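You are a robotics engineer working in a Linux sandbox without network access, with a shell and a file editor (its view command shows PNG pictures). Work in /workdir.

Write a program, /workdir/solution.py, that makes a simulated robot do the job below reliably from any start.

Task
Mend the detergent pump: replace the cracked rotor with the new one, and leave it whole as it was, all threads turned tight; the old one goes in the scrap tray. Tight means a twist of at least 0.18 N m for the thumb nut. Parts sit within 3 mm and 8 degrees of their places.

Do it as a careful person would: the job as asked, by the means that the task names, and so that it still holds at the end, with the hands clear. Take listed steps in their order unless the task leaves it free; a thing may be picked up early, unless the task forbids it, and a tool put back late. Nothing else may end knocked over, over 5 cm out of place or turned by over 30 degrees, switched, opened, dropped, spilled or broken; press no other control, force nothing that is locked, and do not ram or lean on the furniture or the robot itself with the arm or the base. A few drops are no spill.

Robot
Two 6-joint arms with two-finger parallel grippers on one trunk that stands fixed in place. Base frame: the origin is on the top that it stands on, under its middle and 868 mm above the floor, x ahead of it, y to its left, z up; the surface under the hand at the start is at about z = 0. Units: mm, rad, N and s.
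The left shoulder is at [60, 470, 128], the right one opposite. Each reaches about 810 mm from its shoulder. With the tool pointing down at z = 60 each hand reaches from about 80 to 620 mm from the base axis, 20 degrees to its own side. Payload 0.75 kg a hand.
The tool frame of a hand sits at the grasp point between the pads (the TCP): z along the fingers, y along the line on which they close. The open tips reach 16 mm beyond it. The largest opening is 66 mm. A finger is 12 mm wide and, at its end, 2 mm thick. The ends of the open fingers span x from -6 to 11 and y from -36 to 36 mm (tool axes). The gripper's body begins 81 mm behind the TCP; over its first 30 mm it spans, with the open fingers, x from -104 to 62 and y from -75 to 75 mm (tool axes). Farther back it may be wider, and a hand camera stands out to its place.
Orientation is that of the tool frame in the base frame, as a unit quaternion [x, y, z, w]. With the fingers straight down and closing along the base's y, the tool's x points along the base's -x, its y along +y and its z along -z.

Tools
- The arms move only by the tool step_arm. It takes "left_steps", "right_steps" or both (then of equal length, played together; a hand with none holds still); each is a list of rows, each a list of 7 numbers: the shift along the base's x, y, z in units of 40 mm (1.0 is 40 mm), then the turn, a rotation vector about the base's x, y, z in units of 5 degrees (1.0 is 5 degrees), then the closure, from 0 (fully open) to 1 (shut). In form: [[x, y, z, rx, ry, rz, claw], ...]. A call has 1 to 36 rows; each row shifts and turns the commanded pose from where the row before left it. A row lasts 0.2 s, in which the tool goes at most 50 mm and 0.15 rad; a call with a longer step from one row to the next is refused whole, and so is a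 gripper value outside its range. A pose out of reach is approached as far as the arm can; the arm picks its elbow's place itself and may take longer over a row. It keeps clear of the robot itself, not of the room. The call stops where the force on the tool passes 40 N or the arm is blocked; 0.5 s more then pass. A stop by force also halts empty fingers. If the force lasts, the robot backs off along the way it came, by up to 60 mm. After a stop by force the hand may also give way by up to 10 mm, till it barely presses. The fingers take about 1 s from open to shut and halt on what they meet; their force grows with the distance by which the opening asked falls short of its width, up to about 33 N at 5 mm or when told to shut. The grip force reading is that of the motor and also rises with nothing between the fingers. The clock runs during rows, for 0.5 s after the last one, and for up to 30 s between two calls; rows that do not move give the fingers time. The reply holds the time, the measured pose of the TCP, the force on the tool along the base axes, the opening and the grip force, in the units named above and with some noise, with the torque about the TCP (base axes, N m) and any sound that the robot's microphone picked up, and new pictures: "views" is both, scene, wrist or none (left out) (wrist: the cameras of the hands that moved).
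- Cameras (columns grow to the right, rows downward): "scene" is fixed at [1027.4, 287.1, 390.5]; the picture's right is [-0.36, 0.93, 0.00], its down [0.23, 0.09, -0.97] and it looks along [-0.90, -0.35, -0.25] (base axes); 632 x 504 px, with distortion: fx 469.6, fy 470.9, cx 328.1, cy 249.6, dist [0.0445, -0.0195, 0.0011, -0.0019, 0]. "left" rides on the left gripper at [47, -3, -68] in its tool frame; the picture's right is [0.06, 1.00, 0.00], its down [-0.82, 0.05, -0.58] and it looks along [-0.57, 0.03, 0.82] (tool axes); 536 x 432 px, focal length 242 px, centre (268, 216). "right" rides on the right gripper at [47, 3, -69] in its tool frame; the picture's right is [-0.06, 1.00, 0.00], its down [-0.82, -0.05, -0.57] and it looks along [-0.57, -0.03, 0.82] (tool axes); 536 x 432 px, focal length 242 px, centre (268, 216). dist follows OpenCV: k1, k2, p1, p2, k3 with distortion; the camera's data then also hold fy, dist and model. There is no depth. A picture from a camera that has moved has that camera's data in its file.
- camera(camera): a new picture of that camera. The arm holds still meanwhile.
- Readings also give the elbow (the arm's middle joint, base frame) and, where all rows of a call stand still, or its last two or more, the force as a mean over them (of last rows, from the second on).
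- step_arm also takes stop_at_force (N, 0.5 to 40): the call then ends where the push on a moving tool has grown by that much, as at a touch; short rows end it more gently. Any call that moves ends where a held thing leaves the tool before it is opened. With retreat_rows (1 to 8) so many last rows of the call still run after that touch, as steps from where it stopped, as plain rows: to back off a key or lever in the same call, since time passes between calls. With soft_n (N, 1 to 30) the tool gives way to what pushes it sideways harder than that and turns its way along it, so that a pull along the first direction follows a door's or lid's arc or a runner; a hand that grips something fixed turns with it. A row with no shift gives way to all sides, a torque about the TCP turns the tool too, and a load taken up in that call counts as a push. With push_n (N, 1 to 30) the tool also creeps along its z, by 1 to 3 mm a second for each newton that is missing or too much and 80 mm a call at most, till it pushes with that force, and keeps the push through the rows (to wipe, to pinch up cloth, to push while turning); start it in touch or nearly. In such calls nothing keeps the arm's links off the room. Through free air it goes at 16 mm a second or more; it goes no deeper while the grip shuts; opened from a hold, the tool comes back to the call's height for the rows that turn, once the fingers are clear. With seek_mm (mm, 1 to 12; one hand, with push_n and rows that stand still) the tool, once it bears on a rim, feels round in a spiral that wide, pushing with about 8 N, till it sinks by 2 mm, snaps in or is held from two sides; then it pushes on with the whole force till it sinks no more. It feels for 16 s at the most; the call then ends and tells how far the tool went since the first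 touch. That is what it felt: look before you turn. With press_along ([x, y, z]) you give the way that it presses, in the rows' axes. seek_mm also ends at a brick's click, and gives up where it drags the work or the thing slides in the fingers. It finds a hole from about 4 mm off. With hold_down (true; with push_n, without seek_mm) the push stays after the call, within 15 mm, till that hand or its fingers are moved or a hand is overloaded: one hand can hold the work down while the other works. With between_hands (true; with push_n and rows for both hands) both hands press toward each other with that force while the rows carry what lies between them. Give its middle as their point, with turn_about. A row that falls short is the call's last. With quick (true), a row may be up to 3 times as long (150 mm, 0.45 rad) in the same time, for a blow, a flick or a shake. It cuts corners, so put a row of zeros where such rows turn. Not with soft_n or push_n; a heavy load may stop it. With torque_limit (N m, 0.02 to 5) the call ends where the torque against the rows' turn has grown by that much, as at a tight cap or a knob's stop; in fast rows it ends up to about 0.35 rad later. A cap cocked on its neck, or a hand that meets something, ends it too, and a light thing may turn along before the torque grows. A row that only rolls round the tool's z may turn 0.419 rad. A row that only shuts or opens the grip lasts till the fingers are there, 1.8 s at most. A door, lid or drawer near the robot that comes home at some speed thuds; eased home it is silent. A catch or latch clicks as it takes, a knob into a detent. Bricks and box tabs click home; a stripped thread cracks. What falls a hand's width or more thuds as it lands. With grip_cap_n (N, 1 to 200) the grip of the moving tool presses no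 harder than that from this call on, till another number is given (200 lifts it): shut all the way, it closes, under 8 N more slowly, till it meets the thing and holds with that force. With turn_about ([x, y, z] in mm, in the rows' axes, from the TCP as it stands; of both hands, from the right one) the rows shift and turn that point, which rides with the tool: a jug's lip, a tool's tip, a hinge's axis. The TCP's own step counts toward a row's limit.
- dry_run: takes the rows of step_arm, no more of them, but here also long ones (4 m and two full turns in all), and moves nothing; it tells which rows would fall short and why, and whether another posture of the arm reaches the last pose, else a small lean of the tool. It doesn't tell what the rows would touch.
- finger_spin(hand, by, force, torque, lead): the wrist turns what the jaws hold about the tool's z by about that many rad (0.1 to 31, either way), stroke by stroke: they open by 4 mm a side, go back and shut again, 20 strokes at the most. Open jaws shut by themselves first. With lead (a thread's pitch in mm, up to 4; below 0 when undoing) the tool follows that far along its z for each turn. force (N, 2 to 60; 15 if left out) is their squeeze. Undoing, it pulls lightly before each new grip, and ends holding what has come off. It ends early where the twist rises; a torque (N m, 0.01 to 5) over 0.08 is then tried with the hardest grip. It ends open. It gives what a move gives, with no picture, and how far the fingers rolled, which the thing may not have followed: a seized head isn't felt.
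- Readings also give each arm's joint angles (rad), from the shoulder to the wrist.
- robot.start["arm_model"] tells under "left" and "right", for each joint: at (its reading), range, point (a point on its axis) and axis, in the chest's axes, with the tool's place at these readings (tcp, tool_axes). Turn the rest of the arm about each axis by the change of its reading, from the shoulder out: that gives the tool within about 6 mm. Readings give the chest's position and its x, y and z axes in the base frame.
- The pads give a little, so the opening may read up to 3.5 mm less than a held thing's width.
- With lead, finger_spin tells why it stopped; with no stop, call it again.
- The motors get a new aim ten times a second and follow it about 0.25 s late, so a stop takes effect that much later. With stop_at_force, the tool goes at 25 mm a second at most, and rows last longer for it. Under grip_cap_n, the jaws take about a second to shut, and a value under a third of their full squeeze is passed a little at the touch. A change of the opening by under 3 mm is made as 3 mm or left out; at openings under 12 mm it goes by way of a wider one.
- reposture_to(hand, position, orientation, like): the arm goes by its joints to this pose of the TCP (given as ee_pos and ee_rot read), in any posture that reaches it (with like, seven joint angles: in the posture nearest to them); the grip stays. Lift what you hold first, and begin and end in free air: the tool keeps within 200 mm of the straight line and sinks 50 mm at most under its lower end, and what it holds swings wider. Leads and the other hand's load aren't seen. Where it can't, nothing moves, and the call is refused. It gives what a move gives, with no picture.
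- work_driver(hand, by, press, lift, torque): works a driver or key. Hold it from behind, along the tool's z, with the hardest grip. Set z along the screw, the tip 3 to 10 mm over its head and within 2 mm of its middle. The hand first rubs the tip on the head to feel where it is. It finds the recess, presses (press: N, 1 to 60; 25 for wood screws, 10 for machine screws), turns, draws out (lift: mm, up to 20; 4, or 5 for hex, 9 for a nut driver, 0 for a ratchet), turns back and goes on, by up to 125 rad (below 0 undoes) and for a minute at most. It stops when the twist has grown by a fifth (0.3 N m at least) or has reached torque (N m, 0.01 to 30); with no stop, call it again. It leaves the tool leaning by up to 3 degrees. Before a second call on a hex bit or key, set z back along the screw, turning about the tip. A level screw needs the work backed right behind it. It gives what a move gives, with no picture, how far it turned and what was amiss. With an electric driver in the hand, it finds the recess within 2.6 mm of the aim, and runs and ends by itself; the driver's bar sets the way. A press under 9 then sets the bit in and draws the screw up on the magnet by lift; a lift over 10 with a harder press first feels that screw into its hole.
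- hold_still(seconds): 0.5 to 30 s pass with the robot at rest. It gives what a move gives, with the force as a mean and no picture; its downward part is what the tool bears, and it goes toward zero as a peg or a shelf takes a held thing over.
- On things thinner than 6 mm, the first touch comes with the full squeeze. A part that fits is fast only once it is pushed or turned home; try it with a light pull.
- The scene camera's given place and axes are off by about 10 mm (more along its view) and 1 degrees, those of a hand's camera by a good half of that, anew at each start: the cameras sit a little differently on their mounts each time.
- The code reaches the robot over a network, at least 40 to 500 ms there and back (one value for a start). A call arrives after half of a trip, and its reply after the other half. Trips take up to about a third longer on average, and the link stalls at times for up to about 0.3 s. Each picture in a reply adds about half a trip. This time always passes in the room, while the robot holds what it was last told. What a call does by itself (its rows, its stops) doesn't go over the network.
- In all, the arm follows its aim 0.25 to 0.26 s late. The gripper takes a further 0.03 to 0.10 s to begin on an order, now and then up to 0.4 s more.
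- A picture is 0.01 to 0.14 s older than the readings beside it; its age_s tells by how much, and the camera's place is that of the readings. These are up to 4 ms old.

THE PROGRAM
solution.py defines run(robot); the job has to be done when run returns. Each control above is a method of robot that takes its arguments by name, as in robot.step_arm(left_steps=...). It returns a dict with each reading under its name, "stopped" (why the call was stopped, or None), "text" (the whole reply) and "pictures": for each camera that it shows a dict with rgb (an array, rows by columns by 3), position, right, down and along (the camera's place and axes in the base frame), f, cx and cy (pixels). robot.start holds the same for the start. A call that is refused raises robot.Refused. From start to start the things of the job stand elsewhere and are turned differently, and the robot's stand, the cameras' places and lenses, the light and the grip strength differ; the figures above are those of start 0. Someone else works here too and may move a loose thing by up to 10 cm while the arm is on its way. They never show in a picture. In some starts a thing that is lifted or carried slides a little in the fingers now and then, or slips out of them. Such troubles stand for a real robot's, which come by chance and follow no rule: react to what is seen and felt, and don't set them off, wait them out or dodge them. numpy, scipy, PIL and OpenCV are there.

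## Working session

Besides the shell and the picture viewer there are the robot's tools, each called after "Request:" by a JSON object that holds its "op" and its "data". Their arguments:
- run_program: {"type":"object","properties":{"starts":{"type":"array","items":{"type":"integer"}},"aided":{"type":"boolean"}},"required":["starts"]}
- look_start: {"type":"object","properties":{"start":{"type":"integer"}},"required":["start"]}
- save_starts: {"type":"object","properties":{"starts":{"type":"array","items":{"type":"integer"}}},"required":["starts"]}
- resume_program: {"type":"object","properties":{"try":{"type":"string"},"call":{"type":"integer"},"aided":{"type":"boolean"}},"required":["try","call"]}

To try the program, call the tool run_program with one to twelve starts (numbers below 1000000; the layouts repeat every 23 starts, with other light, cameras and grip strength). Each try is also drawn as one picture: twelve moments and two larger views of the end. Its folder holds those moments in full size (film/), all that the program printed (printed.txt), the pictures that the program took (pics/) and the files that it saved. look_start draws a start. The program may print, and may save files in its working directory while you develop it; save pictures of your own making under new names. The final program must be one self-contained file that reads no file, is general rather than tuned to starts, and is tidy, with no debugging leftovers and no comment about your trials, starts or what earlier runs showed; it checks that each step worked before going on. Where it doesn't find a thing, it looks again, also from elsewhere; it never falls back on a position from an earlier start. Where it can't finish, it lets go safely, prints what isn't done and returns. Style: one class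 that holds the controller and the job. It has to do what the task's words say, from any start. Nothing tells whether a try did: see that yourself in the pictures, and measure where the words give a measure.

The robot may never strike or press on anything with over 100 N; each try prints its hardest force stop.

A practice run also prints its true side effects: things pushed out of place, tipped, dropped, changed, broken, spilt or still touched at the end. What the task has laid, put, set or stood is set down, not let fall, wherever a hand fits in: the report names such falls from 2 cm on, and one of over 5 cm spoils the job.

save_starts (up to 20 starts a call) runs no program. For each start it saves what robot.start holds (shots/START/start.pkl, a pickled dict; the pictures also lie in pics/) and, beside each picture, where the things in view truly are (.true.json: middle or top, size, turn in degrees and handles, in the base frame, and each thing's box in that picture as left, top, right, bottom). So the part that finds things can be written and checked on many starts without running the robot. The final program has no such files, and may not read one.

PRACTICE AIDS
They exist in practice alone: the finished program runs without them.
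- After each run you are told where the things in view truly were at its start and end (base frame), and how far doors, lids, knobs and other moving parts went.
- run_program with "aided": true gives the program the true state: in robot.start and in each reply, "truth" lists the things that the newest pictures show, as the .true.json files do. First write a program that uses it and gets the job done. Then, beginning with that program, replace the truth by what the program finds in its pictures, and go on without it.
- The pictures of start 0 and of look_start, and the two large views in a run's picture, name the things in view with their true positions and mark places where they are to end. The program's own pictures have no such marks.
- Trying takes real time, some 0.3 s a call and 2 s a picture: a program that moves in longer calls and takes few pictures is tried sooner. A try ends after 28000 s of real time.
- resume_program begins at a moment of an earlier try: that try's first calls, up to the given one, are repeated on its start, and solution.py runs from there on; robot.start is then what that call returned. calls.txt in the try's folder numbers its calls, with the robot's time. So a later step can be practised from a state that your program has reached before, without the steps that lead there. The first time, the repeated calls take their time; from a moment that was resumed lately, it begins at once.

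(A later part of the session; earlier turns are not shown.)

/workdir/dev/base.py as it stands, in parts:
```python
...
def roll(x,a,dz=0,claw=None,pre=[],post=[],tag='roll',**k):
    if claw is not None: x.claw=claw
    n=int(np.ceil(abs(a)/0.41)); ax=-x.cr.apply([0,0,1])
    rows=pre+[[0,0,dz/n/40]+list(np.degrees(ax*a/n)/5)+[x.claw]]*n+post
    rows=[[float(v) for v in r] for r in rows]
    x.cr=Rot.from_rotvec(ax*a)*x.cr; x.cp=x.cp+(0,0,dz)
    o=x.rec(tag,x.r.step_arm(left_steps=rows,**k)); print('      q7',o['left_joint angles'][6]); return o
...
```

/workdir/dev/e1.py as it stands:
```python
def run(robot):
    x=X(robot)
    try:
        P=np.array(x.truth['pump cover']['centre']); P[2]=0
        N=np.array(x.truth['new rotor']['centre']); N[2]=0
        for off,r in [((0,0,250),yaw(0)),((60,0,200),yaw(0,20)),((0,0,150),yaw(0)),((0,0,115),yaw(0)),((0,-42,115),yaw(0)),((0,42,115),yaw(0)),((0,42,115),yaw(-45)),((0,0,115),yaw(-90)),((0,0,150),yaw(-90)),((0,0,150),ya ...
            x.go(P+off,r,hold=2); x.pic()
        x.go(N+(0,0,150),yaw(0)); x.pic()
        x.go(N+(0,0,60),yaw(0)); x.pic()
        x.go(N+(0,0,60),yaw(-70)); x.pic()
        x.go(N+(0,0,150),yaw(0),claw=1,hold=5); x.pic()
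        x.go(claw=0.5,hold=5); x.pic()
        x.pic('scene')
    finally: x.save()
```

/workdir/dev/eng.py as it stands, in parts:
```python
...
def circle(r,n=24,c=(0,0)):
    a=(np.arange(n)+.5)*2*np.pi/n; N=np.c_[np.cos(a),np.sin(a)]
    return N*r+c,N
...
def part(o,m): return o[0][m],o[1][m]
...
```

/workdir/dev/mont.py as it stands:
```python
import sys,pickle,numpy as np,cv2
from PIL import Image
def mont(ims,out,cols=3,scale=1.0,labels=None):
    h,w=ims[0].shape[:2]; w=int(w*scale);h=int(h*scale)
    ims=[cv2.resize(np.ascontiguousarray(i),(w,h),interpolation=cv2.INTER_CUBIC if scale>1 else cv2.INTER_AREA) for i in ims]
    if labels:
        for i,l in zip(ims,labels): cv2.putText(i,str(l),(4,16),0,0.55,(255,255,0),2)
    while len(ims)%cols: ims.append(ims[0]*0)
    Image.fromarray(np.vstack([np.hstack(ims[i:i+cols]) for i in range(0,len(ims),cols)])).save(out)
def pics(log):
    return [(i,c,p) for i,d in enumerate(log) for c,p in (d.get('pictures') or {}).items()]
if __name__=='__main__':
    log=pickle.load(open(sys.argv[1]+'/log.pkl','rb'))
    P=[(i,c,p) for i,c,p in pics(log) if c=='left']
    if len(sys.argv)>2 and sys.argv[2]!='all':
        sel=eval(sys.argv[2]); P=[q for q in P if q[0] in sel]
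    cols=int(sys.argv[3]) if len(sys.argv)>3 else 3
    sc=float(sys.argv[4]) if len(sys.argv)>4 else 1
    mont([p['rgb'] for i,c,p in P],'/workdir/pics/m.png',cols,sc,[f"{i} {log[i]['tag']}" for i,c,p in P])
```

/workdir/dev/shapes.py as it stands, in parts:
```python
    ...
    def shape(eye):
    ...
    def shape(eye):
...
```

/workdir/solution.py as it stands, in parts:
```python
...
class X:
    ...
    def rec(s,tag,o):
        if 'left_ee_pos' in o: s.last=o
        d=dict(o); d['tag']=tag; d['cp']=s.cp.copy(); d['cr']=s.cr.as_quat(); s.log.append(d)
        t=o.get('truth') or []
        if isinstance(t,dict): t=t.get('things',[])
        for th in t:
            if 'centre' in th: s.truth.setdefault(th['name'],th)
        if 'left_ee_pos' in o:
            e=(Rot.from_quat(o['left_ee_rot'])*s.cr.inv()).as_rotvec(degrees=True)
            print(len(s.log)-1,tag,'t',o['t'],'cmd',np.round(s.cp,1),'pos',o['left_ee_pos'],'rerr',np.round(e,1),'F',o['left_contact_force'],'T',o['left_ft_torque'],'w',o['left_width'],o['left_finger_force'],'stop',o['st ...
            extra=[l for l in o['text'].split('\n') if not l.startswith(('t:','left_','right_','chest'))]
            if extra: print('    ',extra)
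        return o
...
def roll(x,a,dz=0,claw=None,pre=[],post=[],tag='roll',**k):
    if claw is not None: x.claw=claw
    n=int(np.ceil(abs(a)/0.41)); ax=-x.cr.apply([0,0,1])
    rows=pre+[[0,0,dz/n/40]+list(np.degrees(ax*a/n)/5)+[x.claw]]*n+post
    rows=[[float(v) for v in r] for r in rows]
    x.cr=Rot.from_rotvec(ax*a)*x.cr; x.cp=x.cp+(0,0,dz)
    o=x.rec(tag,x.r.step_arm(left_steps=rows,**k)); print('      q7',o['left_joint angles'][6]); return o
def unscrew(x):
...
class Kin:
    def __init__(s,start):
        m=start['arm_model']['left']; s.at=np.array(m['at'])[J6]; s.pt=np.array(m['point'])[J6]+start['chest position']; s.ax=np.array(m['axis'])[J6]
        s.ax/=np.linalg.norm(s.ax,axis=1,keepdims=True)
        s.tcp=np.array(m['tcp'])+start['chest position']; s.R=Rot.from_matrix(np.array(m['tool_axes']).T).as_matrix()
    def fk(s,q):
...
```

View /workdir/pics/m.png

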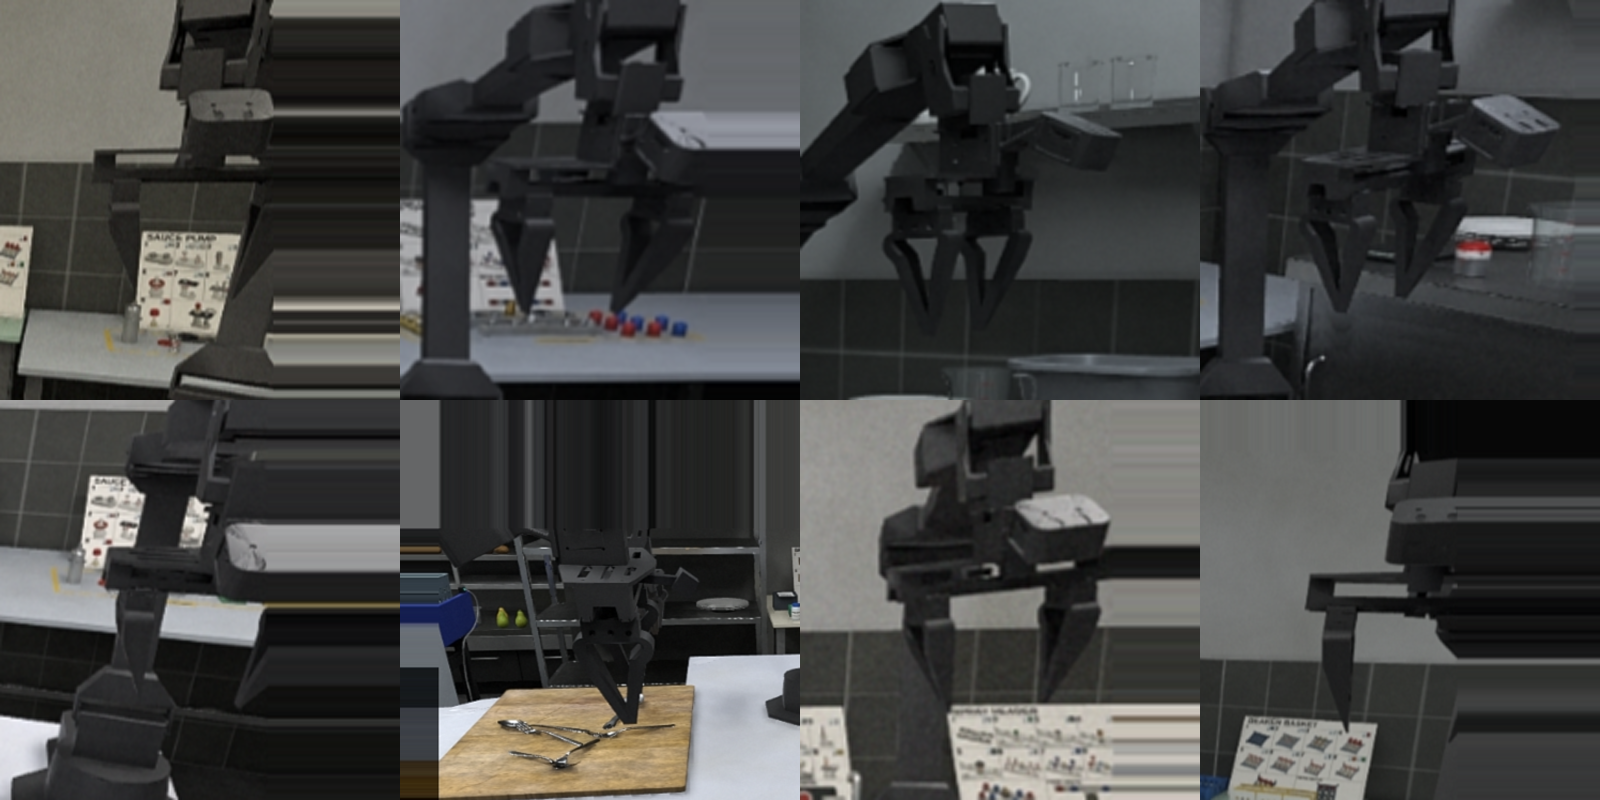

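```bash
cd /workdir; cat > dev/vis.py <<'E'
import cv2
import numpy as np
from scipy.ndimage import gaussian_filter1d
from scipy.spatial.transform import Rotation


# ---------------------------------------------------------------- poses (4 x 4, mm)

def pose(position=(0, 0, 0), turn=(0, 0, 0)):
    frame = np.eye(4)
    frame[:3, :3] = cv2.Rodrigues(np.array(turn, float))[0]
    frame[:3, 3] = position
    return frame


def inverse(frame):
    return np.linalg.inv(frame)


def carried(frame, points):
    return np.asarray(points, float) @ frame[:3, :3].T + frame[:3, 3]


def nudged(frame, change):
    """Shifts a frame and turns it about its own origin, both in the parent's axes."""
    moved = pose(frame[:3, 3] + change[:3], change[3:6])
    moved[:3, :3] = moved[:3, :3] @ frame[:3, :3]
    return moved


def gap(frame, base):
    """The change with which nudged() takes base to frame."""
    turn = Rotation.from_matrix(frame[:3, :3] @ base[:3, :3].T).as_rotvec()
    return np.r_[frame[:3, 3] - base[:3, 3], turn]


def raised(frame, height):
    return pose((0, 0, height)) @ frame


def heading(frame):
    """The yaw of a level thing or of a hand that points down."""
    return np.arctan2(-frame[0, 1], frame[1, 1])


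def wrapped(angle, period=2 * np.pi):
    return (angle + period / 2) % period - period / 2


def hand_at(position, yaw):
    return pose(position, (0, 0, yaw)) @ pose(turn=(0, np.pi, 0))


# ---------------------------------------------------------------- shapes
# A shape is a list of convex parts (points, colour channels), from back to front.
# A part's outline is sought where its channels fall off outward; without channels it only hides.

def slab(size_x, size_y, corner, heights, centre=(0, 0)):
    angles = np.linspace(0, np.pi / 2, 11)
    arc = np.c_[np.cos(angles), np.sin(angles)] * corner + (size_x / 2 - corner, size_y / 2 - corner)
    ring = np.vstack([arc * signs for signs in ((1, 1), (1, -1), (-1, 1), (-1, -1))]) + centre
    return np.vstack([np.c_[ring, np.full(len(ring), z)] for z in heights])


def disc(radius, heights, centre=(0, 0)):
    return slab(2 * radius, 2 * radius, radius, heights, centre)


def rounded_box(size_x, size_y, height, edge):
    insets = [(edge * (1 - np.cos(a)), edge * (1 - np.sin(a))) for a in np.linspace(0, np.pi / 2, 5)]
    return np.vstack([slab(size_x - 2 * side, size_y - 2 * side, edge - side, (top, height - top))
                      for side, top in insets])


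def finger_shape(opening):
    parts = []
    for side in (-1, 1):
        tip = np.array([(9.05, side * (opening / 2 + 0.1), 16), (-1.65, side * (opening / 2 + 0.1), 16)])
        back = np.array([(0.19, side * 0.47, -1), (-0.365, side * 0.097, -1)])
        parts.append((np.vstack([tip, tip + 26 * back]), ('dark',)))
        parts.append((np.vstack([tip + 24 * back, tip + 62 * back]), ()))
    return parts


def nut_shape(D):
    return [(disc(7.5, (0, 5)), ('dark',)),
            (np.vstack([disc(D['r'], (D['z0'], D['z1'])), disc(D['rt'], (16,))]), ('dark',)),
            (disc(D['hole'], (16,)), ('dark', 'rim'))]


def rotor_shape(colour, D):
    return [(disc(D['rr'], (D['r0'], D['r1']), (0, -D['ry'])), ('grey',)),
            (disc(D['rr'], (D['r0'], D['r1']), (0, D['ry'])), ('grey',)),
            (rounded_box(D['bx'], D['by'], D['bz'], 0.8), (colour,)),
            (disc(D['k'], (D['bz'], 27.7)), (colour,)),
            (disc(D['kt'], (28,)), ('bright', colour))]


def cover_shape(D):
    return [(slab(D['x'], D['y'], D['r'], (0, 10)), ('pale', 'cyan'))]


# ---------------------------------------------------------------- pictures

def colour_gains(rgb):
    """The factors that make the bare table grey."""
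    pixels = rgb[:200:4, ::4].reshape(-1, 3).astype(np.float32)
    plain = (pixels.min(1) > 0.65 * pixels.max(1)) & (pixels.min(1) > 70) & (pixels.max(1) < 245)
    if plain.sum() < 100:
        return np.ones(3, np.float32)
    return 1 / np.median(pixels[plain] / pixels[plain].mean(1, keepdims=True), 0)


def make_view(picture, gains):
    red, green, blue = cv2.split(picture['rgb'].astype(np.float32) * gains)
    grey = (red + green + blue) / 3
    return {'focal': picture['f'], 'centre': np.array([picture['cx'], picture['cy']]) - 0.5,
            'size': np.array(grey.shape[::-1]), 'bright': grey, 'dark': -grey, 'rim': -grey,
            'grey': -green, 'blue': -red, 'cyan': -red, 'pale': red - blue, 'orange': red - blue,
            'green': green - (red + blue) / 2, 'blueness': (blue - red) / (blue + red + 20),
            'greenness': (green - np.maximum(red, blue)) / (green + 20),
            'redness': (red - green) / (red + green + 20)}


def project(view, points):
    return view['centre'] + view['focal'] * points[:, :2] / np.maximum(points[:, 2:], 5)


def hull(pixels):
    """The indices of the convex hull, ordered so that outward() points out of it."""
    return cv2.convexHull(pixels.astype(np.float32), returnPoints=False)[:, 0]


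def outward(polygon):
    sides = np.roll(polygon, -1, 0) - polygon
    lengths = np.linalg.norm(sides, axis=1) + 1e-9
    return np.c_[sides[:, 1], -sides[:, 0]] / lengths[:, None], lengths


def silhouettes(view, shape, frame):
    """The polygon of each part of a shape whose frame is given in the camera's."""
    pixels = [project(view, carried(frame, points)) for points, _ in shape]
    return [part[hull(part)] for part in pixels]


def covered(polygon, pixels, margin=1.5):
    normals, _ = outward(polygon)
    return (pixels @ normals.T - (polygon * normals).sum(1) < margin).all(1)


def outline(view, points, frame):
    """Samples along a part's outline: its own points, their pixels and their outward normals."""
    seen = carried(frame, points)
    order = hull(project(view, seen))
    normals, lengths = outward(project(view, seen[order]))
    ends = np.cumsum(lengths)
    count = int(np.clip(ends[-1] / 4, 12, 150))
    along = (np.arange(count) + 0.5) * ends[-1] / count
    side = np.searchsorted(ends, along)
    first, second = points[order[side]], points[np.roll(order, -1)[side]]
    samples = second + (first - second) * ((ends[side] - along) / lengths[side])[:, None]
    seen = carried(frame, samples)
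    pixels = project(view, seen)
    shown = (seen[:, 2] > 20) & (pixels > 3).all(1) & (pixels < view['size'] - 4).all(1)
    return samples[shown], pixels[shown], normals[side][shown]


def find_edges(view, channels, pixels, normals, reach):
    """The best edge within reach pixels along each normal, and whether there is one."""
    steps = np.arange(-reach - 3, reach + 3.01, 0.5)
    grid = (pixels[:, None] + normals[:, None] * steps[:, None]).astype(np.float32)

    def profile(name):
        return cv2.remap(view[name], grid[..., 0], grid[..., 1], cv2.INTER_LINEAR, None, cv2.BORDER_REPLICATE)

    fall = np.max([-2 * gaussian_filter1d(profile(name), 1.6, order=1) for name in channels], 0)
    inner = fall[:, 6:-6]
    peak = (inner >= fall[:, 5:-7]) & (inner > fall[:, 7:-5]) & (inner > 2.5)
    if channels == ('blue',):
        blueness = profile('blueness')
        peak &= (blueness[:, :-12] > 0.17) & (blueness[:, 12:] < 0.08)
    merit = peak * np.sqrt(np.abs(inner)) * np.exp(-0.5 * (steps[6:-6] / reach) ** 2)
    best = merit.argmax(1) + 6
    before, top, after = (fall[np.arange(len(pixels)), best + k] for k in (-1, 0, 1))
    offset = steps[best] + 0.25 * np.clip((before - after) / np.minimum(before - 2 * top + after, -1e-6), -1, 1)
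    return pixels + normals * offset[:, None], merit.max(1) > 0


def match_shape(view, shape, frame, hidden, reach):
    """Pairs the visible outline of a shape with edges in the picture."""
    polygons = silhouettes(view, shape, frame)
    pairs, visible = [np.zeros((0, 7))], 0
    for index, (points, channels) in enumerate(shape):
        if not channels:
            continue
        samples, pixels, normals = outline(view, points, frame)
        free = np.ones(len(pixels), bool)
        for polygon in hidden + [polygons[other] for other, part in enumerate(shape)
                                 if other > index or (other < index and part[1] == channels)]:
            free &= ~covered(polygon, pixels)
        if free.any():
            edges, found = find_edges(view, channels, pixels[free], normals[free], reach)
            pairs.append(np.c_[samples[free], edges, normals[free]][found])
            visible += free.sum()
    pairs = np.vstack(pairs)
    return pairs[:, :3], pairs[:, 3:5], pairs[:, 5:], visible


def fit_shape(view, shape, frame_of, prior, covariance, reaches, hidden=(), start=None):
    """Fits the numbers from which frame_of() makes a shape's frame in the camera's.

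    Returns them, their covariance, the number of outline samples that lie on edges, and their share.
    """
    numbers = np.array(prior if start is None else start, float)
    weight = np.linalg.inv(covariance)
    for reach in reaches:
        frame = frame_of(numbers)
        chain = np.array([gap(frame_of(numbers + step), frame) for step in np.eye(len(numbers)) * 1e-4]).T / 1e-4
        samples, edges, normals, visible = match_shape(view, shape, frame, list(hidden), reach)
        for scale in reach / np.array([2, 3, 4, 5]):
            frame = frame_of(numbers)
            seen = carried(frame, samples)
            miss = ((project(view, seen) - edges) * normals).sum(1)
            depth = np.maximum(seen[:, 2:], 5)
            slope = np.c_[normals, -(normals * seen[:, :2]).sum(1) / depth[:, 0]] * view['focal'] / depth
            jacobian = np.c_[slope, np.cross(seen - frame[:3, 3], slope)] @ chain
            trust = 1 / (1 + (miss / max(scale, 0.8)) ** 2) ** 2
            normal = jacobian.T @ (jacobian * trust[:, None]) + weight
            numbers = numbers - np.linalg.solve(normal, jacobian.T @ (trust * miss) + weight @ (numbers - prior))
    good = int((np.abs(miss) < 1.2).sum())
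    view['debug'] = view.get('debug', [])[-400:] + [(shape, frame, list(hidden), samples, edges, normals, miss)]  #D
    return numbers, np.linalg.inv(normal), good, good / max(visible, 1)
E
cat > dev/dbg.py <<'E'
import sys; sys.path.insert(0,'/workdir/dev')
import pickle, numpy as np, cv2
from mont import mont
np.set_printoptions(suppress=True,linewidth=180,precision=2)
def draw(M,rgb,view,items=None,sc=2,crop=None):
    im=cv2.resize(rgb,None,fx=sc,fy=sc,interpolation=cv2.INTER_CUBIC)
    P=lambda p:tuple(int(round((a+.5)*sc-.5)) for a in p)
    for shape,frame,hidden,*_ in (items if items is not None else view['debug'][-1:]):
        for poly in M.silhouettes(view,[s for s in shape if s[1]],frame):
            for p in poly[::3]: pass
        s,e,n,vis=M.match_shape(view,shape,frame,hidden,2)
        for pts,ch in shape:
            if ch:
                for p in M.outline(view,pts,frame)[1]: cv2.circle(im,P(p),0 if sc<3 else 1,(255,0,0),-1)
        u=M.project(view,M.carried(frame,s)); r=np.abs(((u-e)*n).sum(1))
        for p,rr in zip(u,r): cv2.circle(im,P(p),1,(0,255,0) if rr<.7 else (255,255,0),-1)
    if crop:
        c=M.project(view,frame[None,:3,3])[0]*sc
        im=cv2.getRectSubPix(im,(crop*sc,crop*sc),(float(round(c[0])),float(round(c[1]))))
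    return im
E
cat > dev/h1.py <<'E'
from dbg import *
import vis as M; from vis import *
from scipy.optimize import minimize
def rd(o): 
    T=np.eye(4); T[:3,:3]=Rotation.from_quat(o['left_ee_rot']).as_matrix(); T[:3,3]=o['left_ee_pos']; return T
logs={r:pickle.load(open(f'runs/{r}_start4/log.pkl','rb')) for r in('004','007','008')}
mount=pose((47,-2.8,-68.2),np.radians([-28.1,-26.44,83.62]))
p=logs['004'][30]['pictures']['left']; G=colour_gains(p['rgb']); v=make_view(p,G)
x,_,g,s=fit_shape(v,finger_shape(66),lambda x:inverse(nudged(mount,x)),np.zeros(6),np.diag(np.r_[[10]*3,[.005]*3]**2),(35,25,16,10,5,3,2)); mount=nudged(mount,x); print(x,g,s)
def V(r,i):
    p=logs[r][i]['pictures']['left']; o=logs[r][i-1]; v=make_view(p,G); v['rgb']=p['rgb']; v['cam']=nudged(rd(o),np.r_[2.5,1.1,-1.3,np.radians([1.65,-1,-.4])])@mount
    v['hid']=silhouettes(v,finger_shape(o['left_width']),inverse(mount)); return v
def dims(name,D,shape_of,obs):
    keys=list(D)
    for it in range(8):
        HH=np.eye(len(keys))*.5; bb=np.zeros(len(keys))
        for o in obs:
            v=o['v']; f=lambda x:inverse(o['cam'])@nudged(o['T'],x)
            o['x'],_,o['g'],o['s']=fit_shape(v,shape_of(D,o),f,np.zeros(6),np.diag(np.array(o['sig'])**2),(14,9,5,3,2) if it==0 else (3,2),v['hid'],o.get('x'))
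            _,frame,_,s,e,n,miss=v['debug'][-1]
            def res(D,x):
                polys=silhouettes(v,shape_of(D,o),f(x)); R=[]
                for poly in polys:
                    nn,_=outward(poly); R.append((e@nn.T-(poly*nn).sum(1)).max(1))
                return np.array(R)
            R0=res(D,o['x']); k=np.abs(R0+miss).argmin(0); I=np.arange(len(e)); r=R0[k,I]
            A=np.array([(res({**D,q:D[q]+.02},o['x'])[k,I]-r)/.02 for q in keys]+[(res(D,o['x']+d)[k,I]-r)/d.max() for d in np.diag([.01]*3+[.0005]*3)]).T
            w=1/(1+(r/.8)**2)**2; H=A.T@(A*w[:,None]); b=A.T@(w*r); m=len(keys); W=np.diag(1/np.array(o['sig'])**2)
            S=H[:m,m:]@np.linalg.inv(H[m:,m:]+W); HH+=H[:m,:m]-S@H[m:,:m]; bb+=b[:m]-S@(b[m:]+W@o['x'])
        for q,d in zip(keys,-np.linalg.solve(HH,bb)): D[q]+=d*.8
    print(name,{k:round(float(x),2) for k,x in D.items()})
    for o in obs: print('  ',o['x'][:3],np.degrees(o['x'][3:]),o['g'],round(o['s'],2))
    return [draw(M,o['v']['rgb'],o['v'],sc=4,crop=110) for o in obs]
def ob(r,i,T,sig,held=False,**k): v=V(r,i); return dict(v=v,cam=mount if held else v['cam'],T=T,sig=sig,**k)
up=pose(turn=(0,np.pi,0)); flat=[20,20,1,.005,.005,.3]
R=pose((250,60,0),(0,0,np.radians(-118+90))); O=pose((270,220,50))
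ims=dims('rotor',dict(rr=6,r0=1,r1=11,ry=16,bx=17,by=30,bz=12,k=7,kt=6.7),lambda D,o:rotor_shape(o['c'],D),
 [ob('004',i,R,flat,c='green') for i in(26,28,30,32)]+[ob('008',55,O,flat,c='orange'),ob('008',51,O,flat,c='orange')]+[ob('008',i,pose((0,0,32))@up,[3,.3,2,.005,.05,.1],True,c='orange') for i in(70,74)])
print([d['left_ee_pos'] for d in logs['007'][50:55] if 'left_ee_pos' in d],[(t['centre']) for t in logs['007'][55]['truth'] if t['name']=='thumb nut'])
N=[t['centre'] for t in logs['007'][55]['truth'] if t['name']=='thumb nut' and t['centre'][2]<20][0]
ims+=dims('nut',dict(r=12.5,z0=5.5,z1=15,rt=11.7,hole=3.35),lambda D,o:nut_shape(D),[ob('007',55,pose(N[:2]+[0]),flat)]+[ob('007',i,pose((0,0,19))@up,[3,.3,2,.005,.03,.1],True) for i in(46,49,51)]+[ob('004',i,pose((270,220+y,74)),flat) for i,y in((10,-42),(12,42),(16,42),(14,42))])
mont(ims,'pics/m.png',4,1)
E
python3 dev/h1.py
```

```text
[ 5.52  8.99  4.15 -0.    0.    0.  ] 81 0.9878048780487805
rotor {'rr': 6.16, 'r0': 0.52, 'r1': 10.17, 'ry': 16.11, 'bx': 16.58, 'by': 28.42, 'bz': 11.46, 'k': 7.31, 'kt': 6.53}
   [-1.01  1.36 -0.08] [ 0.04  0.02 -0.57] 49 0.91
   [-0.07  0.81  0.13] [ 0.08  0.11 -0.2 ] 84 0.98
   [-0.33  0.35  0.21] [ 0.09  0.11 -0.25] 67 0.87
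   [-0.71  1.3  -0.07] [ 0.05  0.02 -0.66] 49 0.89
   [-0.11  0.6   0.18] [ 0.04 -0.06  0.21] 76 0.82
   [-0.12  0.36  0.34] [ 0.01 -0.    0.31] 57 0.8
   [-1.56 -0.05  1.74] [ 0.13  0.57 -0.24] 61 0.86
   [ 0.09 -0.08 -1.17] [-0.07 -2.94 -1.43] 52 0.69
[[368.7, 110.4, 25.9], [367.4, 111.8, 26.1], [365.3, 114.9, 56.4]] [[270.0, 262.0, 82.0], [372.0, 111.0, 8.0]]
nut {'r': 12.29, 'z0': 7.54, 'z1': 14.14, 'rt': 10.74, 'hole': 3.37}
   [0.92 0.94 0.08] [0.01 0.01 0.41] 51 1.0
   [-0.44  0.15  3.82] [ 0.04  0.13 -0.64] 47 0.89
   [-0.29  0.15  3.69] [0.04 0.15 0.36] 49 0.92
   [-0.27  0.15  3.77] [0.04 0.62 0.36] 51 0.94
   [-0.56  0.55  0.41] [ 0.   -0.02  0.82] 58 0.98
   [-0.65 -0.55  0.03] [ 0.01 -0.01 -7.57] 53 0.91
   [ 0.27 -0.09  0.46] [-0.    0.01 -5.08] 54 0.71
   [ 0.02 -0.25  0.22] [-0.02 -0.01 -2.28] 52 0.91
```

View /workdir/pics/m.png

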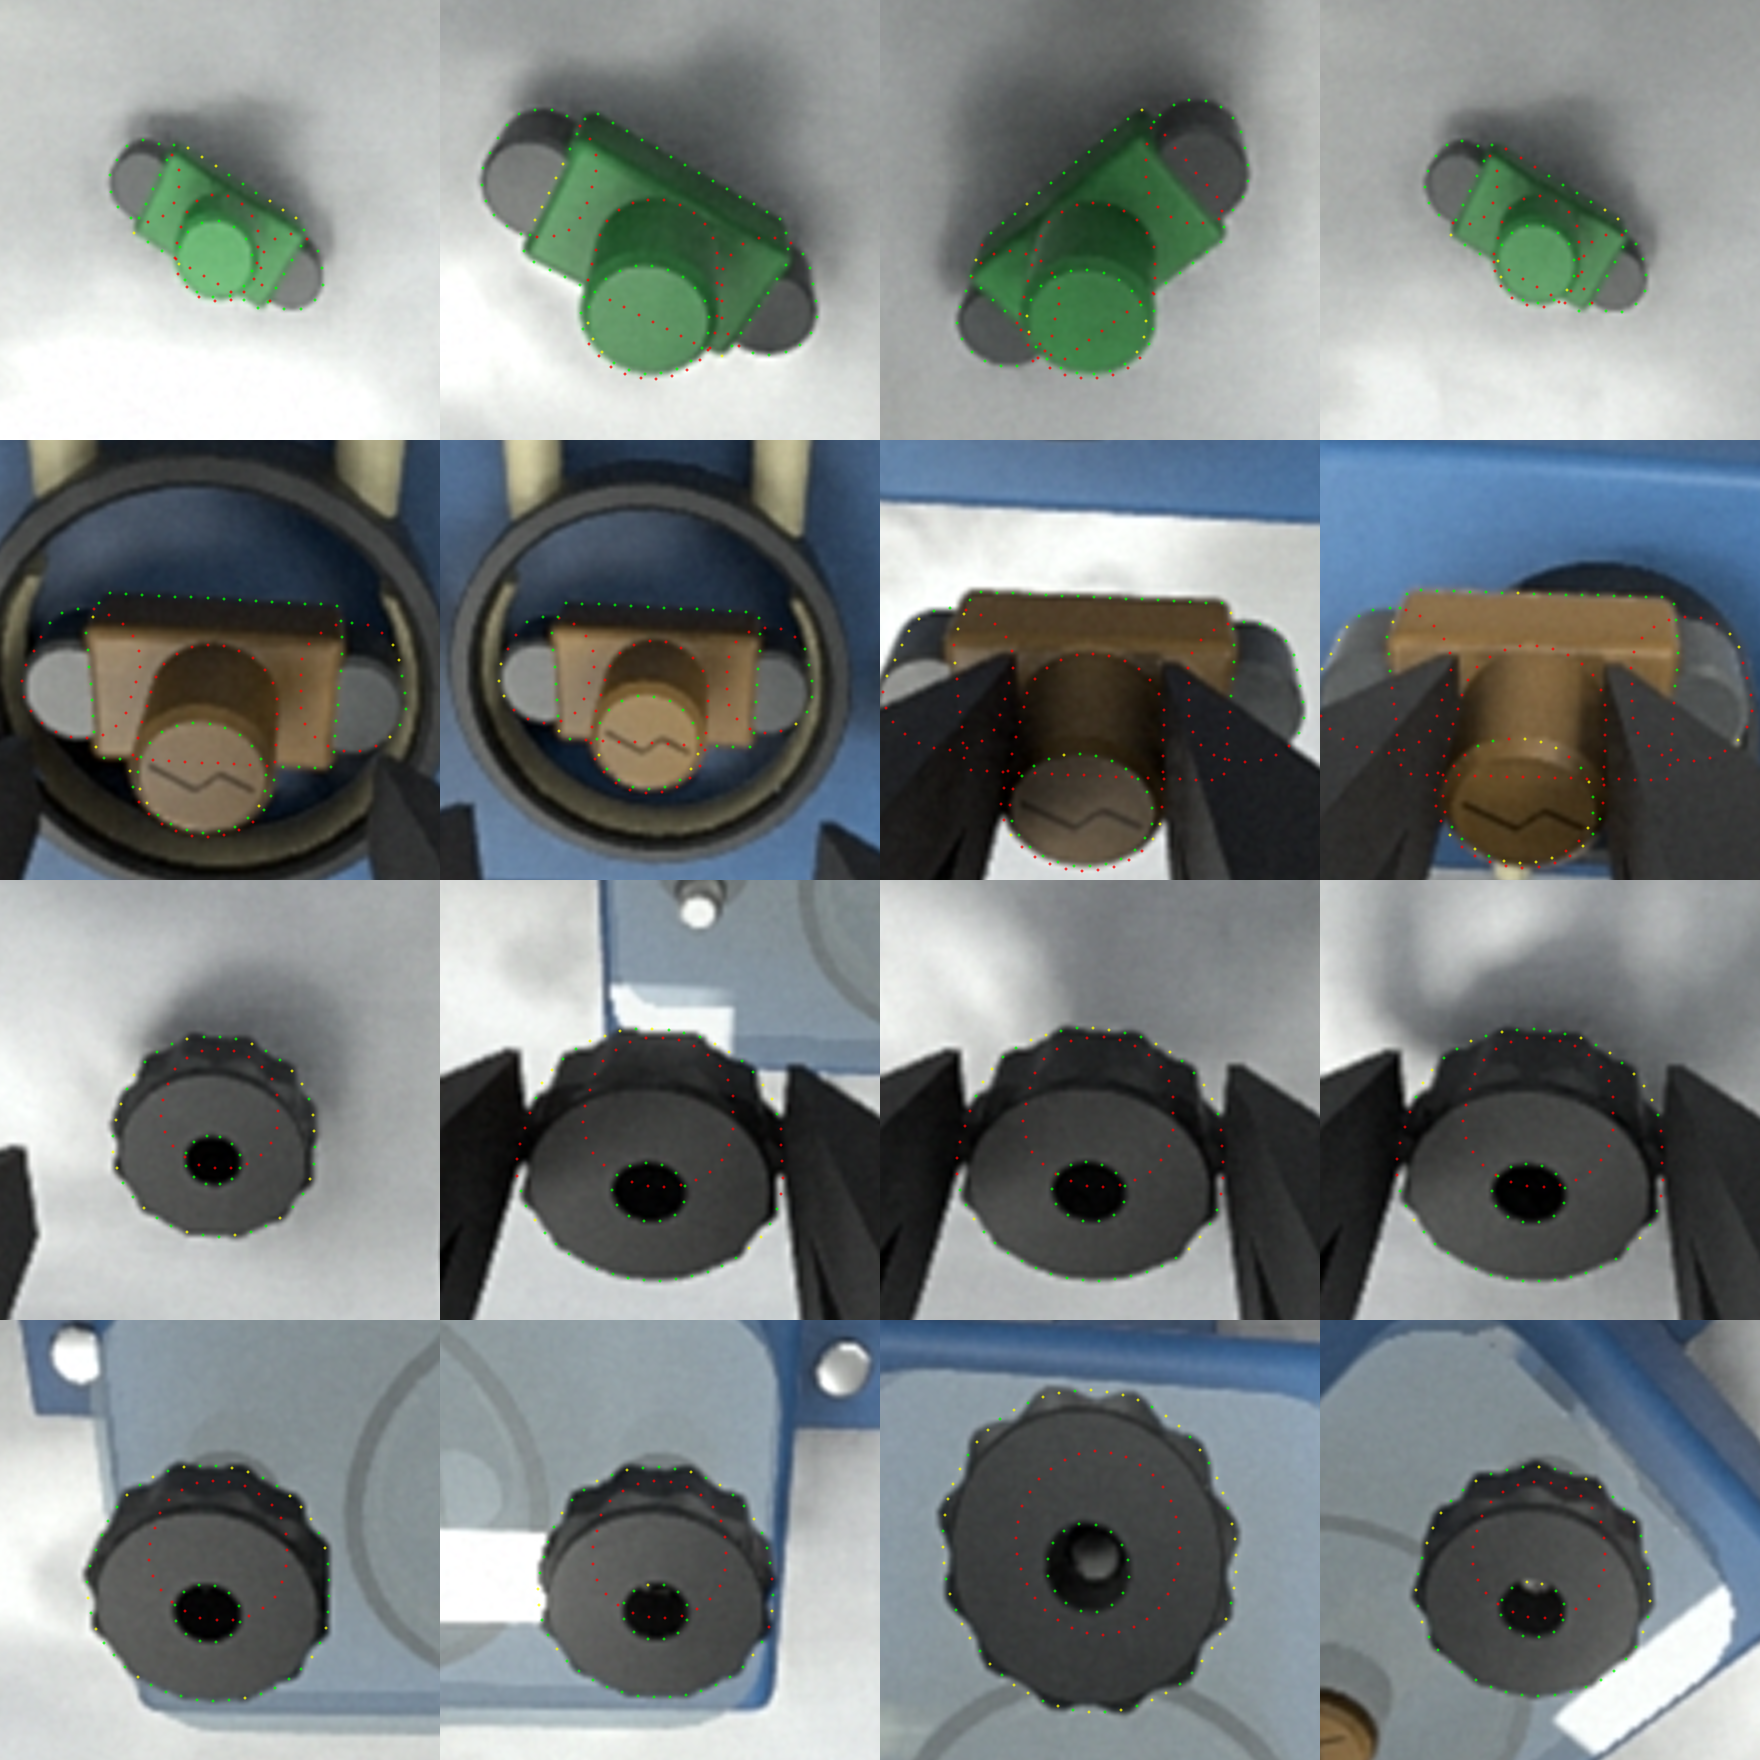

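```bash
cd /workdir; python3 - <<'E'
s=open('dev/vis.py').read()
a=s.index("def nut_shape(D)"); b=s.index("# ---------------------------------------------------------------- pictures")
s=s[:a]+'''def rotor_shape(colour):
    return [(disc(6.1, (0.5, 10.2), (0, -16.05)), ('grey',)),
            (disc(6.1, (0.5, 10.2), (0, 16.05)), ('grey',)),
            (rounded_box(16.6, 28.4, 11.5, 0.8), (colour,)),
            (np.vstack([disc(7.05, (11.5, 27.3)), disc(6.4, (28,))]), (colour,))]


def pump_shape(has_rotor, has_cover, nut_studs):
    parts = [(slab(24, 164, 1, (0, 3.1)), ('blue',)), (rounded_box(89.7, 119.7, 50.3, 4.2), ('blue',))]
    if not has_cover:
        parts.append((disc(27.85, (50.3, 63.7)), ('pale',)))
        parts += [(disc(6.85, (50.3, 64), (0, stud)), ('pale',)) for stud in STUDS]
    parts += [(slab(30, 7, 1, (53, 60), (-28, side)), ()) for side in (-14, 14)]
    if has_cover:
        parts.append((slab(56.2, 110, 12.4, (64, 74)), ('pale', 'cyan')))
    if has_rotor:
        parts.append((disc(7, (74 if has_cover else 60, 78)), ()))
    else:
        parts.append((slab(7.45, 7.45, 0.7, (60.7,)), ('bright',)))
    for stud in STUDS:
        if stud in nut_studs:
            parts.append((disc(13, (80, 98), (0, stud)), ()))
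        else:
            parts.append((disc(3, (64, 80), (0, stud)), ()))
            parts.append((disc(2.1, (82.1,), (0, stud)), ('bright',)))
    return parts


STUDS = (-42, 42)
NUT_SHAPE = [(disc(7.5, (0, 7)), ('dark',)),
             (np.vstack([disc(12.3, (7.5, 14.1)), disc(10.75, (16,))]), ('dark',)),
             (disc(3.37, (16,)), ('hole',))]
COVER_SHAPE = [(slab(56.2, 110, 12.4, (0, 10)), ('pale', 'cyan'))]
TRAY_SHAPE = [(slab(100, 80, 7, (0, 25)), ('red',))]

# size: of the bounding box; period: after which yaw it looks the same; colour: how its pixels are told;
# width: between the fingers; opening: of the fingers around it; base: its foot in the tool frame.
THINGS = {
    'nut': {'shape': NUT_SHAPE, 'size': (26, 26, 16), 'period': 0, 'colour': 'black',
            'width': 25, 'opening': 44, 'base': (0, 0, 20)},
    'cover': {'shape': COVER_SHAPE, 'size': (56, 110, 10), 'period': np.pi, 'colour': 'misty',
              'width': 56, 'opening': 66, 'base': (3, 0, 17.5)},
    'old rotor': {'shape': rotor_shape('orange'), 'size': (17, 44, 28), 'period': np.pi, 'colour': 'orange',
                  'width': 14, 'opening': 30, 'base': (2.5, 0, 31)},
    'new rotor': {'shape': rotor_shape('green'), 'size': (17, 44, 28), 'period': np.pi, 'colour': 'green',
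                  'width': 14, 'opening': 30, 'base': (2.5, 0, 31)},
    'tray': {'shape': TRAY_SHAPE, 'size': (100, 80, 25), 'period': np.pi, 'colour': 'red'},
}


'''+s[b:]
a=s.index("def make_view"); b=s.index("def project")
s=s[:a]+'''def make_view(picture, gains):
    """A picture's lens and its colour channels."""
    red, green, blue = cv2.split(picture['rgb'].astype(np.float32) * gains)
    grey = (red + green + blue) / 3
    return {'focal': picture['f'], 'centre': np.array([picture['cx'], picture['cy']]) - 0.5,
            'size': np.array(grey.shape[::-1]), 'rgb': cv2.GaussianBlur(cv2.merge([red, green, blue]), (0, 0), 1),
            'bright': grey, 'dark': -grey, 'hole': -grey, 'grey': -green, 'blue': -red, 'cyan': -red,
            'pale': red - blue, 'orange': red - blue, 'green': green - (red + blue) / 2, 'red': red - green,
            'blueness': (blue - red) / (blue + red + 20)}


def colour_mask(view, colour):
    red, green, blue = cv2.split(view['rgb'] + 10)
    most, least = view['rgb'].max(2) + 10, view['rgb'].min(2) + 10
    table = np.percentile(most[:200], 65)
    if colour == 'blue':
        return (blue > 1.5 * red) & (blue > 1.15 * green)
    if colour == 'green':
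        return (green > 1.22 * red) & (green > 1.15 * blue)
    if colour == 'red':
        return (red > 1.7 * green) & (green < 1.25 * blue)
    if colour == 'orange':
        return (red > 1.15 * green) & (green > 1.2 * blue)
    if colour == 'black':
        return (most < 0.52 * table) & (least > 0.75 * most)
    if colour == 'misty':
        return (blue > 1.07 * red) & (blue < 1.4 * red) & (green > 1.04 * red) & (most > 0.45 * table)
    smooth = cv2.GaussianBlur(view['bright'], (0, 0), 1.5)
    return (least > 0.8 * most) & (most > 0.4 * table) & (np.hypot(*np.gradient(smooth)) < 6)


def blobs(view, mask):
    """The pixels of each patch of a mask that the hand doesn't hide."""
    mask = mask.astype(np.uint8)
    for polygon in view['hidden']:
        cv2.fillConvexPoly(mask, np.round(polygon).astype(np.int32), 0)
    count, labels, stats, _ = cv2.connectedComponentsWithStats(cv2.morphologyEx(mask, cv2.MORPH_OPEN, np.ones((3, 3))))
    return [np.argwhere(labels == label)[:, ::-1] for label in range(1, count) if stats[label, cv2.CC_STAT_AREA] > 25]


def on_level(view, pixels, height):
    """Where the rays through these pixels meet a level plane."""
    rays = np.c_[(pixels - view['centre']) / view['focal'], np.ones(len(pixels))] @ view['camera'][:3, :3].T
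    eye = view['camera'][:3, 3]
    return eye + rays * (height - eye[2]) / np.minimum(rays[:, 2:], -0.05)


def patch_of(view, pixels, height):
    """A blob laid on a level plane: a frame at its middle with y along it, its breadth and its length."""
    middle, sides, angle = cv2.minAreaRect(on_level(view, pixels, height)[:, :2].astype(np.float32))
    yaw = np.radians(angle) + (np.pi / 2 if sides[0] > sides[1] else 0)
    return pose((*middle, 0), (0, 0, wrapped(yaw, np.pi))), min(sides), max(sides)


'''+s[b:]
open('dev/vis.py','w').write(s)
E
cat > dev/job.py <<'E'


# ---------------------------------------------------------------- the arm and the job

JOINTS = [0, 1, 3, 4, 5, 6]                                     # the places of the six joints in a reading
DEAD_BAND = np.array([6.5, 8.5, 7.5, 3.5, 3.5, 6]) / 1000       # rad by which friction holds each joint back
STIFFNESS = np.array([5, 5, 5, 1, 1, 1])                        # of the joints, relative
ROLL_RANGE = 2.85                                               # rad to either side for the last joint
FULL_OPENING = 66
CRUISE = 105                                                    # mm: nothing on or near the pump is as high
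ROTOR_SEAT, COVER_SEAT, NUT_SEAT, TRAY_FLOOR = 50, 64, 74, 4
PITCH = 1.0
LOOKOUTS = ((300, 250), (300, 30), (180, 180), (420, 250), (420, 30), (200, -20), (300, 400), (350, -130))

# What the filter holds: the error of the hand's readings, that of the camera's mount, and the pump's place.
HAND, MOUNT, PUMP = slice(0, 6), slice(6, 12), slice(12, 15)


def spread(*sigmas):
    return np.diag(np.square(np.array(sigmas, float)))


def hand_points(opening):
    """Points on the fingers, the camera and the gripper's body, in the tool frame."""
    fingers = [(x + slope * back, side * (opening / 2 + 2 + 0.47 * min(back, 50)), 16 - back)
               for back in range(0, 90, 12) for side in (-1, 1) for x, slope in ((9, 0.19), (-2, -0.365))]
    camera = [(x, y, -58) for x in (35, 60) for y in (-15, 15)]
    body = [(x, y, -81) for x in (-104, -50, 0, 62) for y in (-75, -25, 25, 75)]
    return np.array(fingers + camera + body, float)


def footprint(name, margin=0):
    """A grid over a thing's foot, in its own frame."""
    reach_x, reach_y = np.array(THINGS[name]['size'][:2]) / 2 + margin
    return np.array([(x, y, 0) for x in np.linspace(-reach_x, reach_x, 9) for y in np.linspace(-reach_y, reach_y, 13)])


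def clearance(points, boxes):
    """The least distance from the points to boxes, each a level frame at its foot and a size."""
    least = np.inf
    for frame, size in boxes:
        local = carried(inverse(frame), points) - (0, 0, size[2] / 2)
        beyond = np.abs(local) - np.array(size) / 2
        least = min(least, (np.linalg.norm(np.maximum(beyond, 0), axis=1) + np.minimum(beyond.max(1), 0)).min())
    return least


class PumpRepair:
    """Changes the pump's rotor with the left arm and its camera. A step that fails raises RuntimeError."""

    def __init__(self, robot):
        self.robot = robot
        self.reading = robot.start
        model = robot.start['arm_model']['left']
        chest = np.array(robot.start['chest position'])
        self.model_angles = np.array(model['at'])[JOINTS]
        self.pivots = np.array(model['point'])[JOINTS] + chest
        self.axes = np.array(model['axis'])[JOINTS]
        self.axes /= np.linalg.norm(self.axes, axis=1, keepdims=True)
        self.model_tool = pose(model['tcp'] + chest, Rotation.from_matrix(np.transpose(model['tool_axes'])).as_rotvec())
        self.joints = np.array(robot.start['left_joint angles'])[JOINTS]
        read = self.read_pose()
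        self.joints = self.solve(read)
        self.command = self.solve(hand_at(read[:3, 3], heading(read)))
        self.lag = self.command - self.joints       # the command less the place where a joint rests, mid-band
        self.rest = self.command.copy()             # the command that holds the present goal
        self.claw = 0.0

        picture = robot.start['pictures']['left']
        axes = np.c_[picture['right'], picture['down'], picture['along']]
        self.given_mount = inverse(read) @ pose(picture['position'], Rotation.from_matrix(axes).as_rotvec())
        self.gains = None
        self.state = np.zeros(15)
        self.doubt = spread(0.3, 0.3, 3, 0.06, 0.06, 0.06, 7, 7, 9, 0.012, 0.012, 0.012, 25, 25, 0.2)
        self.last_look = read
        self.camera_known = self.pump_known = False

        self.has_rotor = self.has_cover = True
        self.nuts_on = {stud: 0.0 for stud in STUDS}    # how far each nut on the pump stands above its seat
        self.loose = []                                 # (name, place) of the things that lie about
        self.held = self.hold = None                    # the thing in the hand, and its frame in the tool's
        self.log, self.t0 = [], 0  #D

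    def note(self, *words):  #D
        fmt = lambda w: np.array2string(np.asarray(w, float), precision=2, suppress_small=True, max_line_width=300) if isinstance(w, (np.ndarray, float, np.floating)) else str(w)  #D
        with open('notes.txt', 'a') as f:  #D
            f.write(f"{len(self.log):4d} {self.reading['t']:6.1f} " + ' '.join(fmt(w) for w in words) + '\n')  #D
    def show(self, frame):  #D
        local = inverse(self.pump()) @ frame  #D
        up = local[:3, 2] * np.sign(local[2, 2])  #D
        return np.r_[local[:3, 3], np.degrees([-up[1], up[0], heading(local)])]  #D

    # ------------------------------------------------------------ kinematics

    def read_pose(self):
        return pose(self.reading['left_ee_pos'], Rotation.from_quat(self.reading['left_ee_rot']).as_rotvec())

    def forward(self, joints):
        """The tool's frame at these joint angles, and the Jacobian."""
        frame, axes, pivots = np.eye(4), [], []
        for axis, pivot, angle in zip(self.axes, self.pivots, joints - self.model_angles):
            axes.append(frame[:3, :3] @ axis)
            pivots.append(carried(frame, pivot))
            frame = frame @ pose(pivot, axis * angle) @ pose(-pivot)
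        frame = frame @ self.model_tool
        return frame, np.c_[np.cross(axes, frame[:3, 3] - np.array(pivots)), axes].T

    def solve(self, target):
        """The joint angles at which the tool is read at the target."""
        joints = self.joints.copy()
        for _ in range(30):
            frame, jacobian = self.forward(joints)
            twist = (inverse(frame) @ target)[:2, 0]
            if abs(np.arctan2(twist[1], twist[0])) > 0.5:
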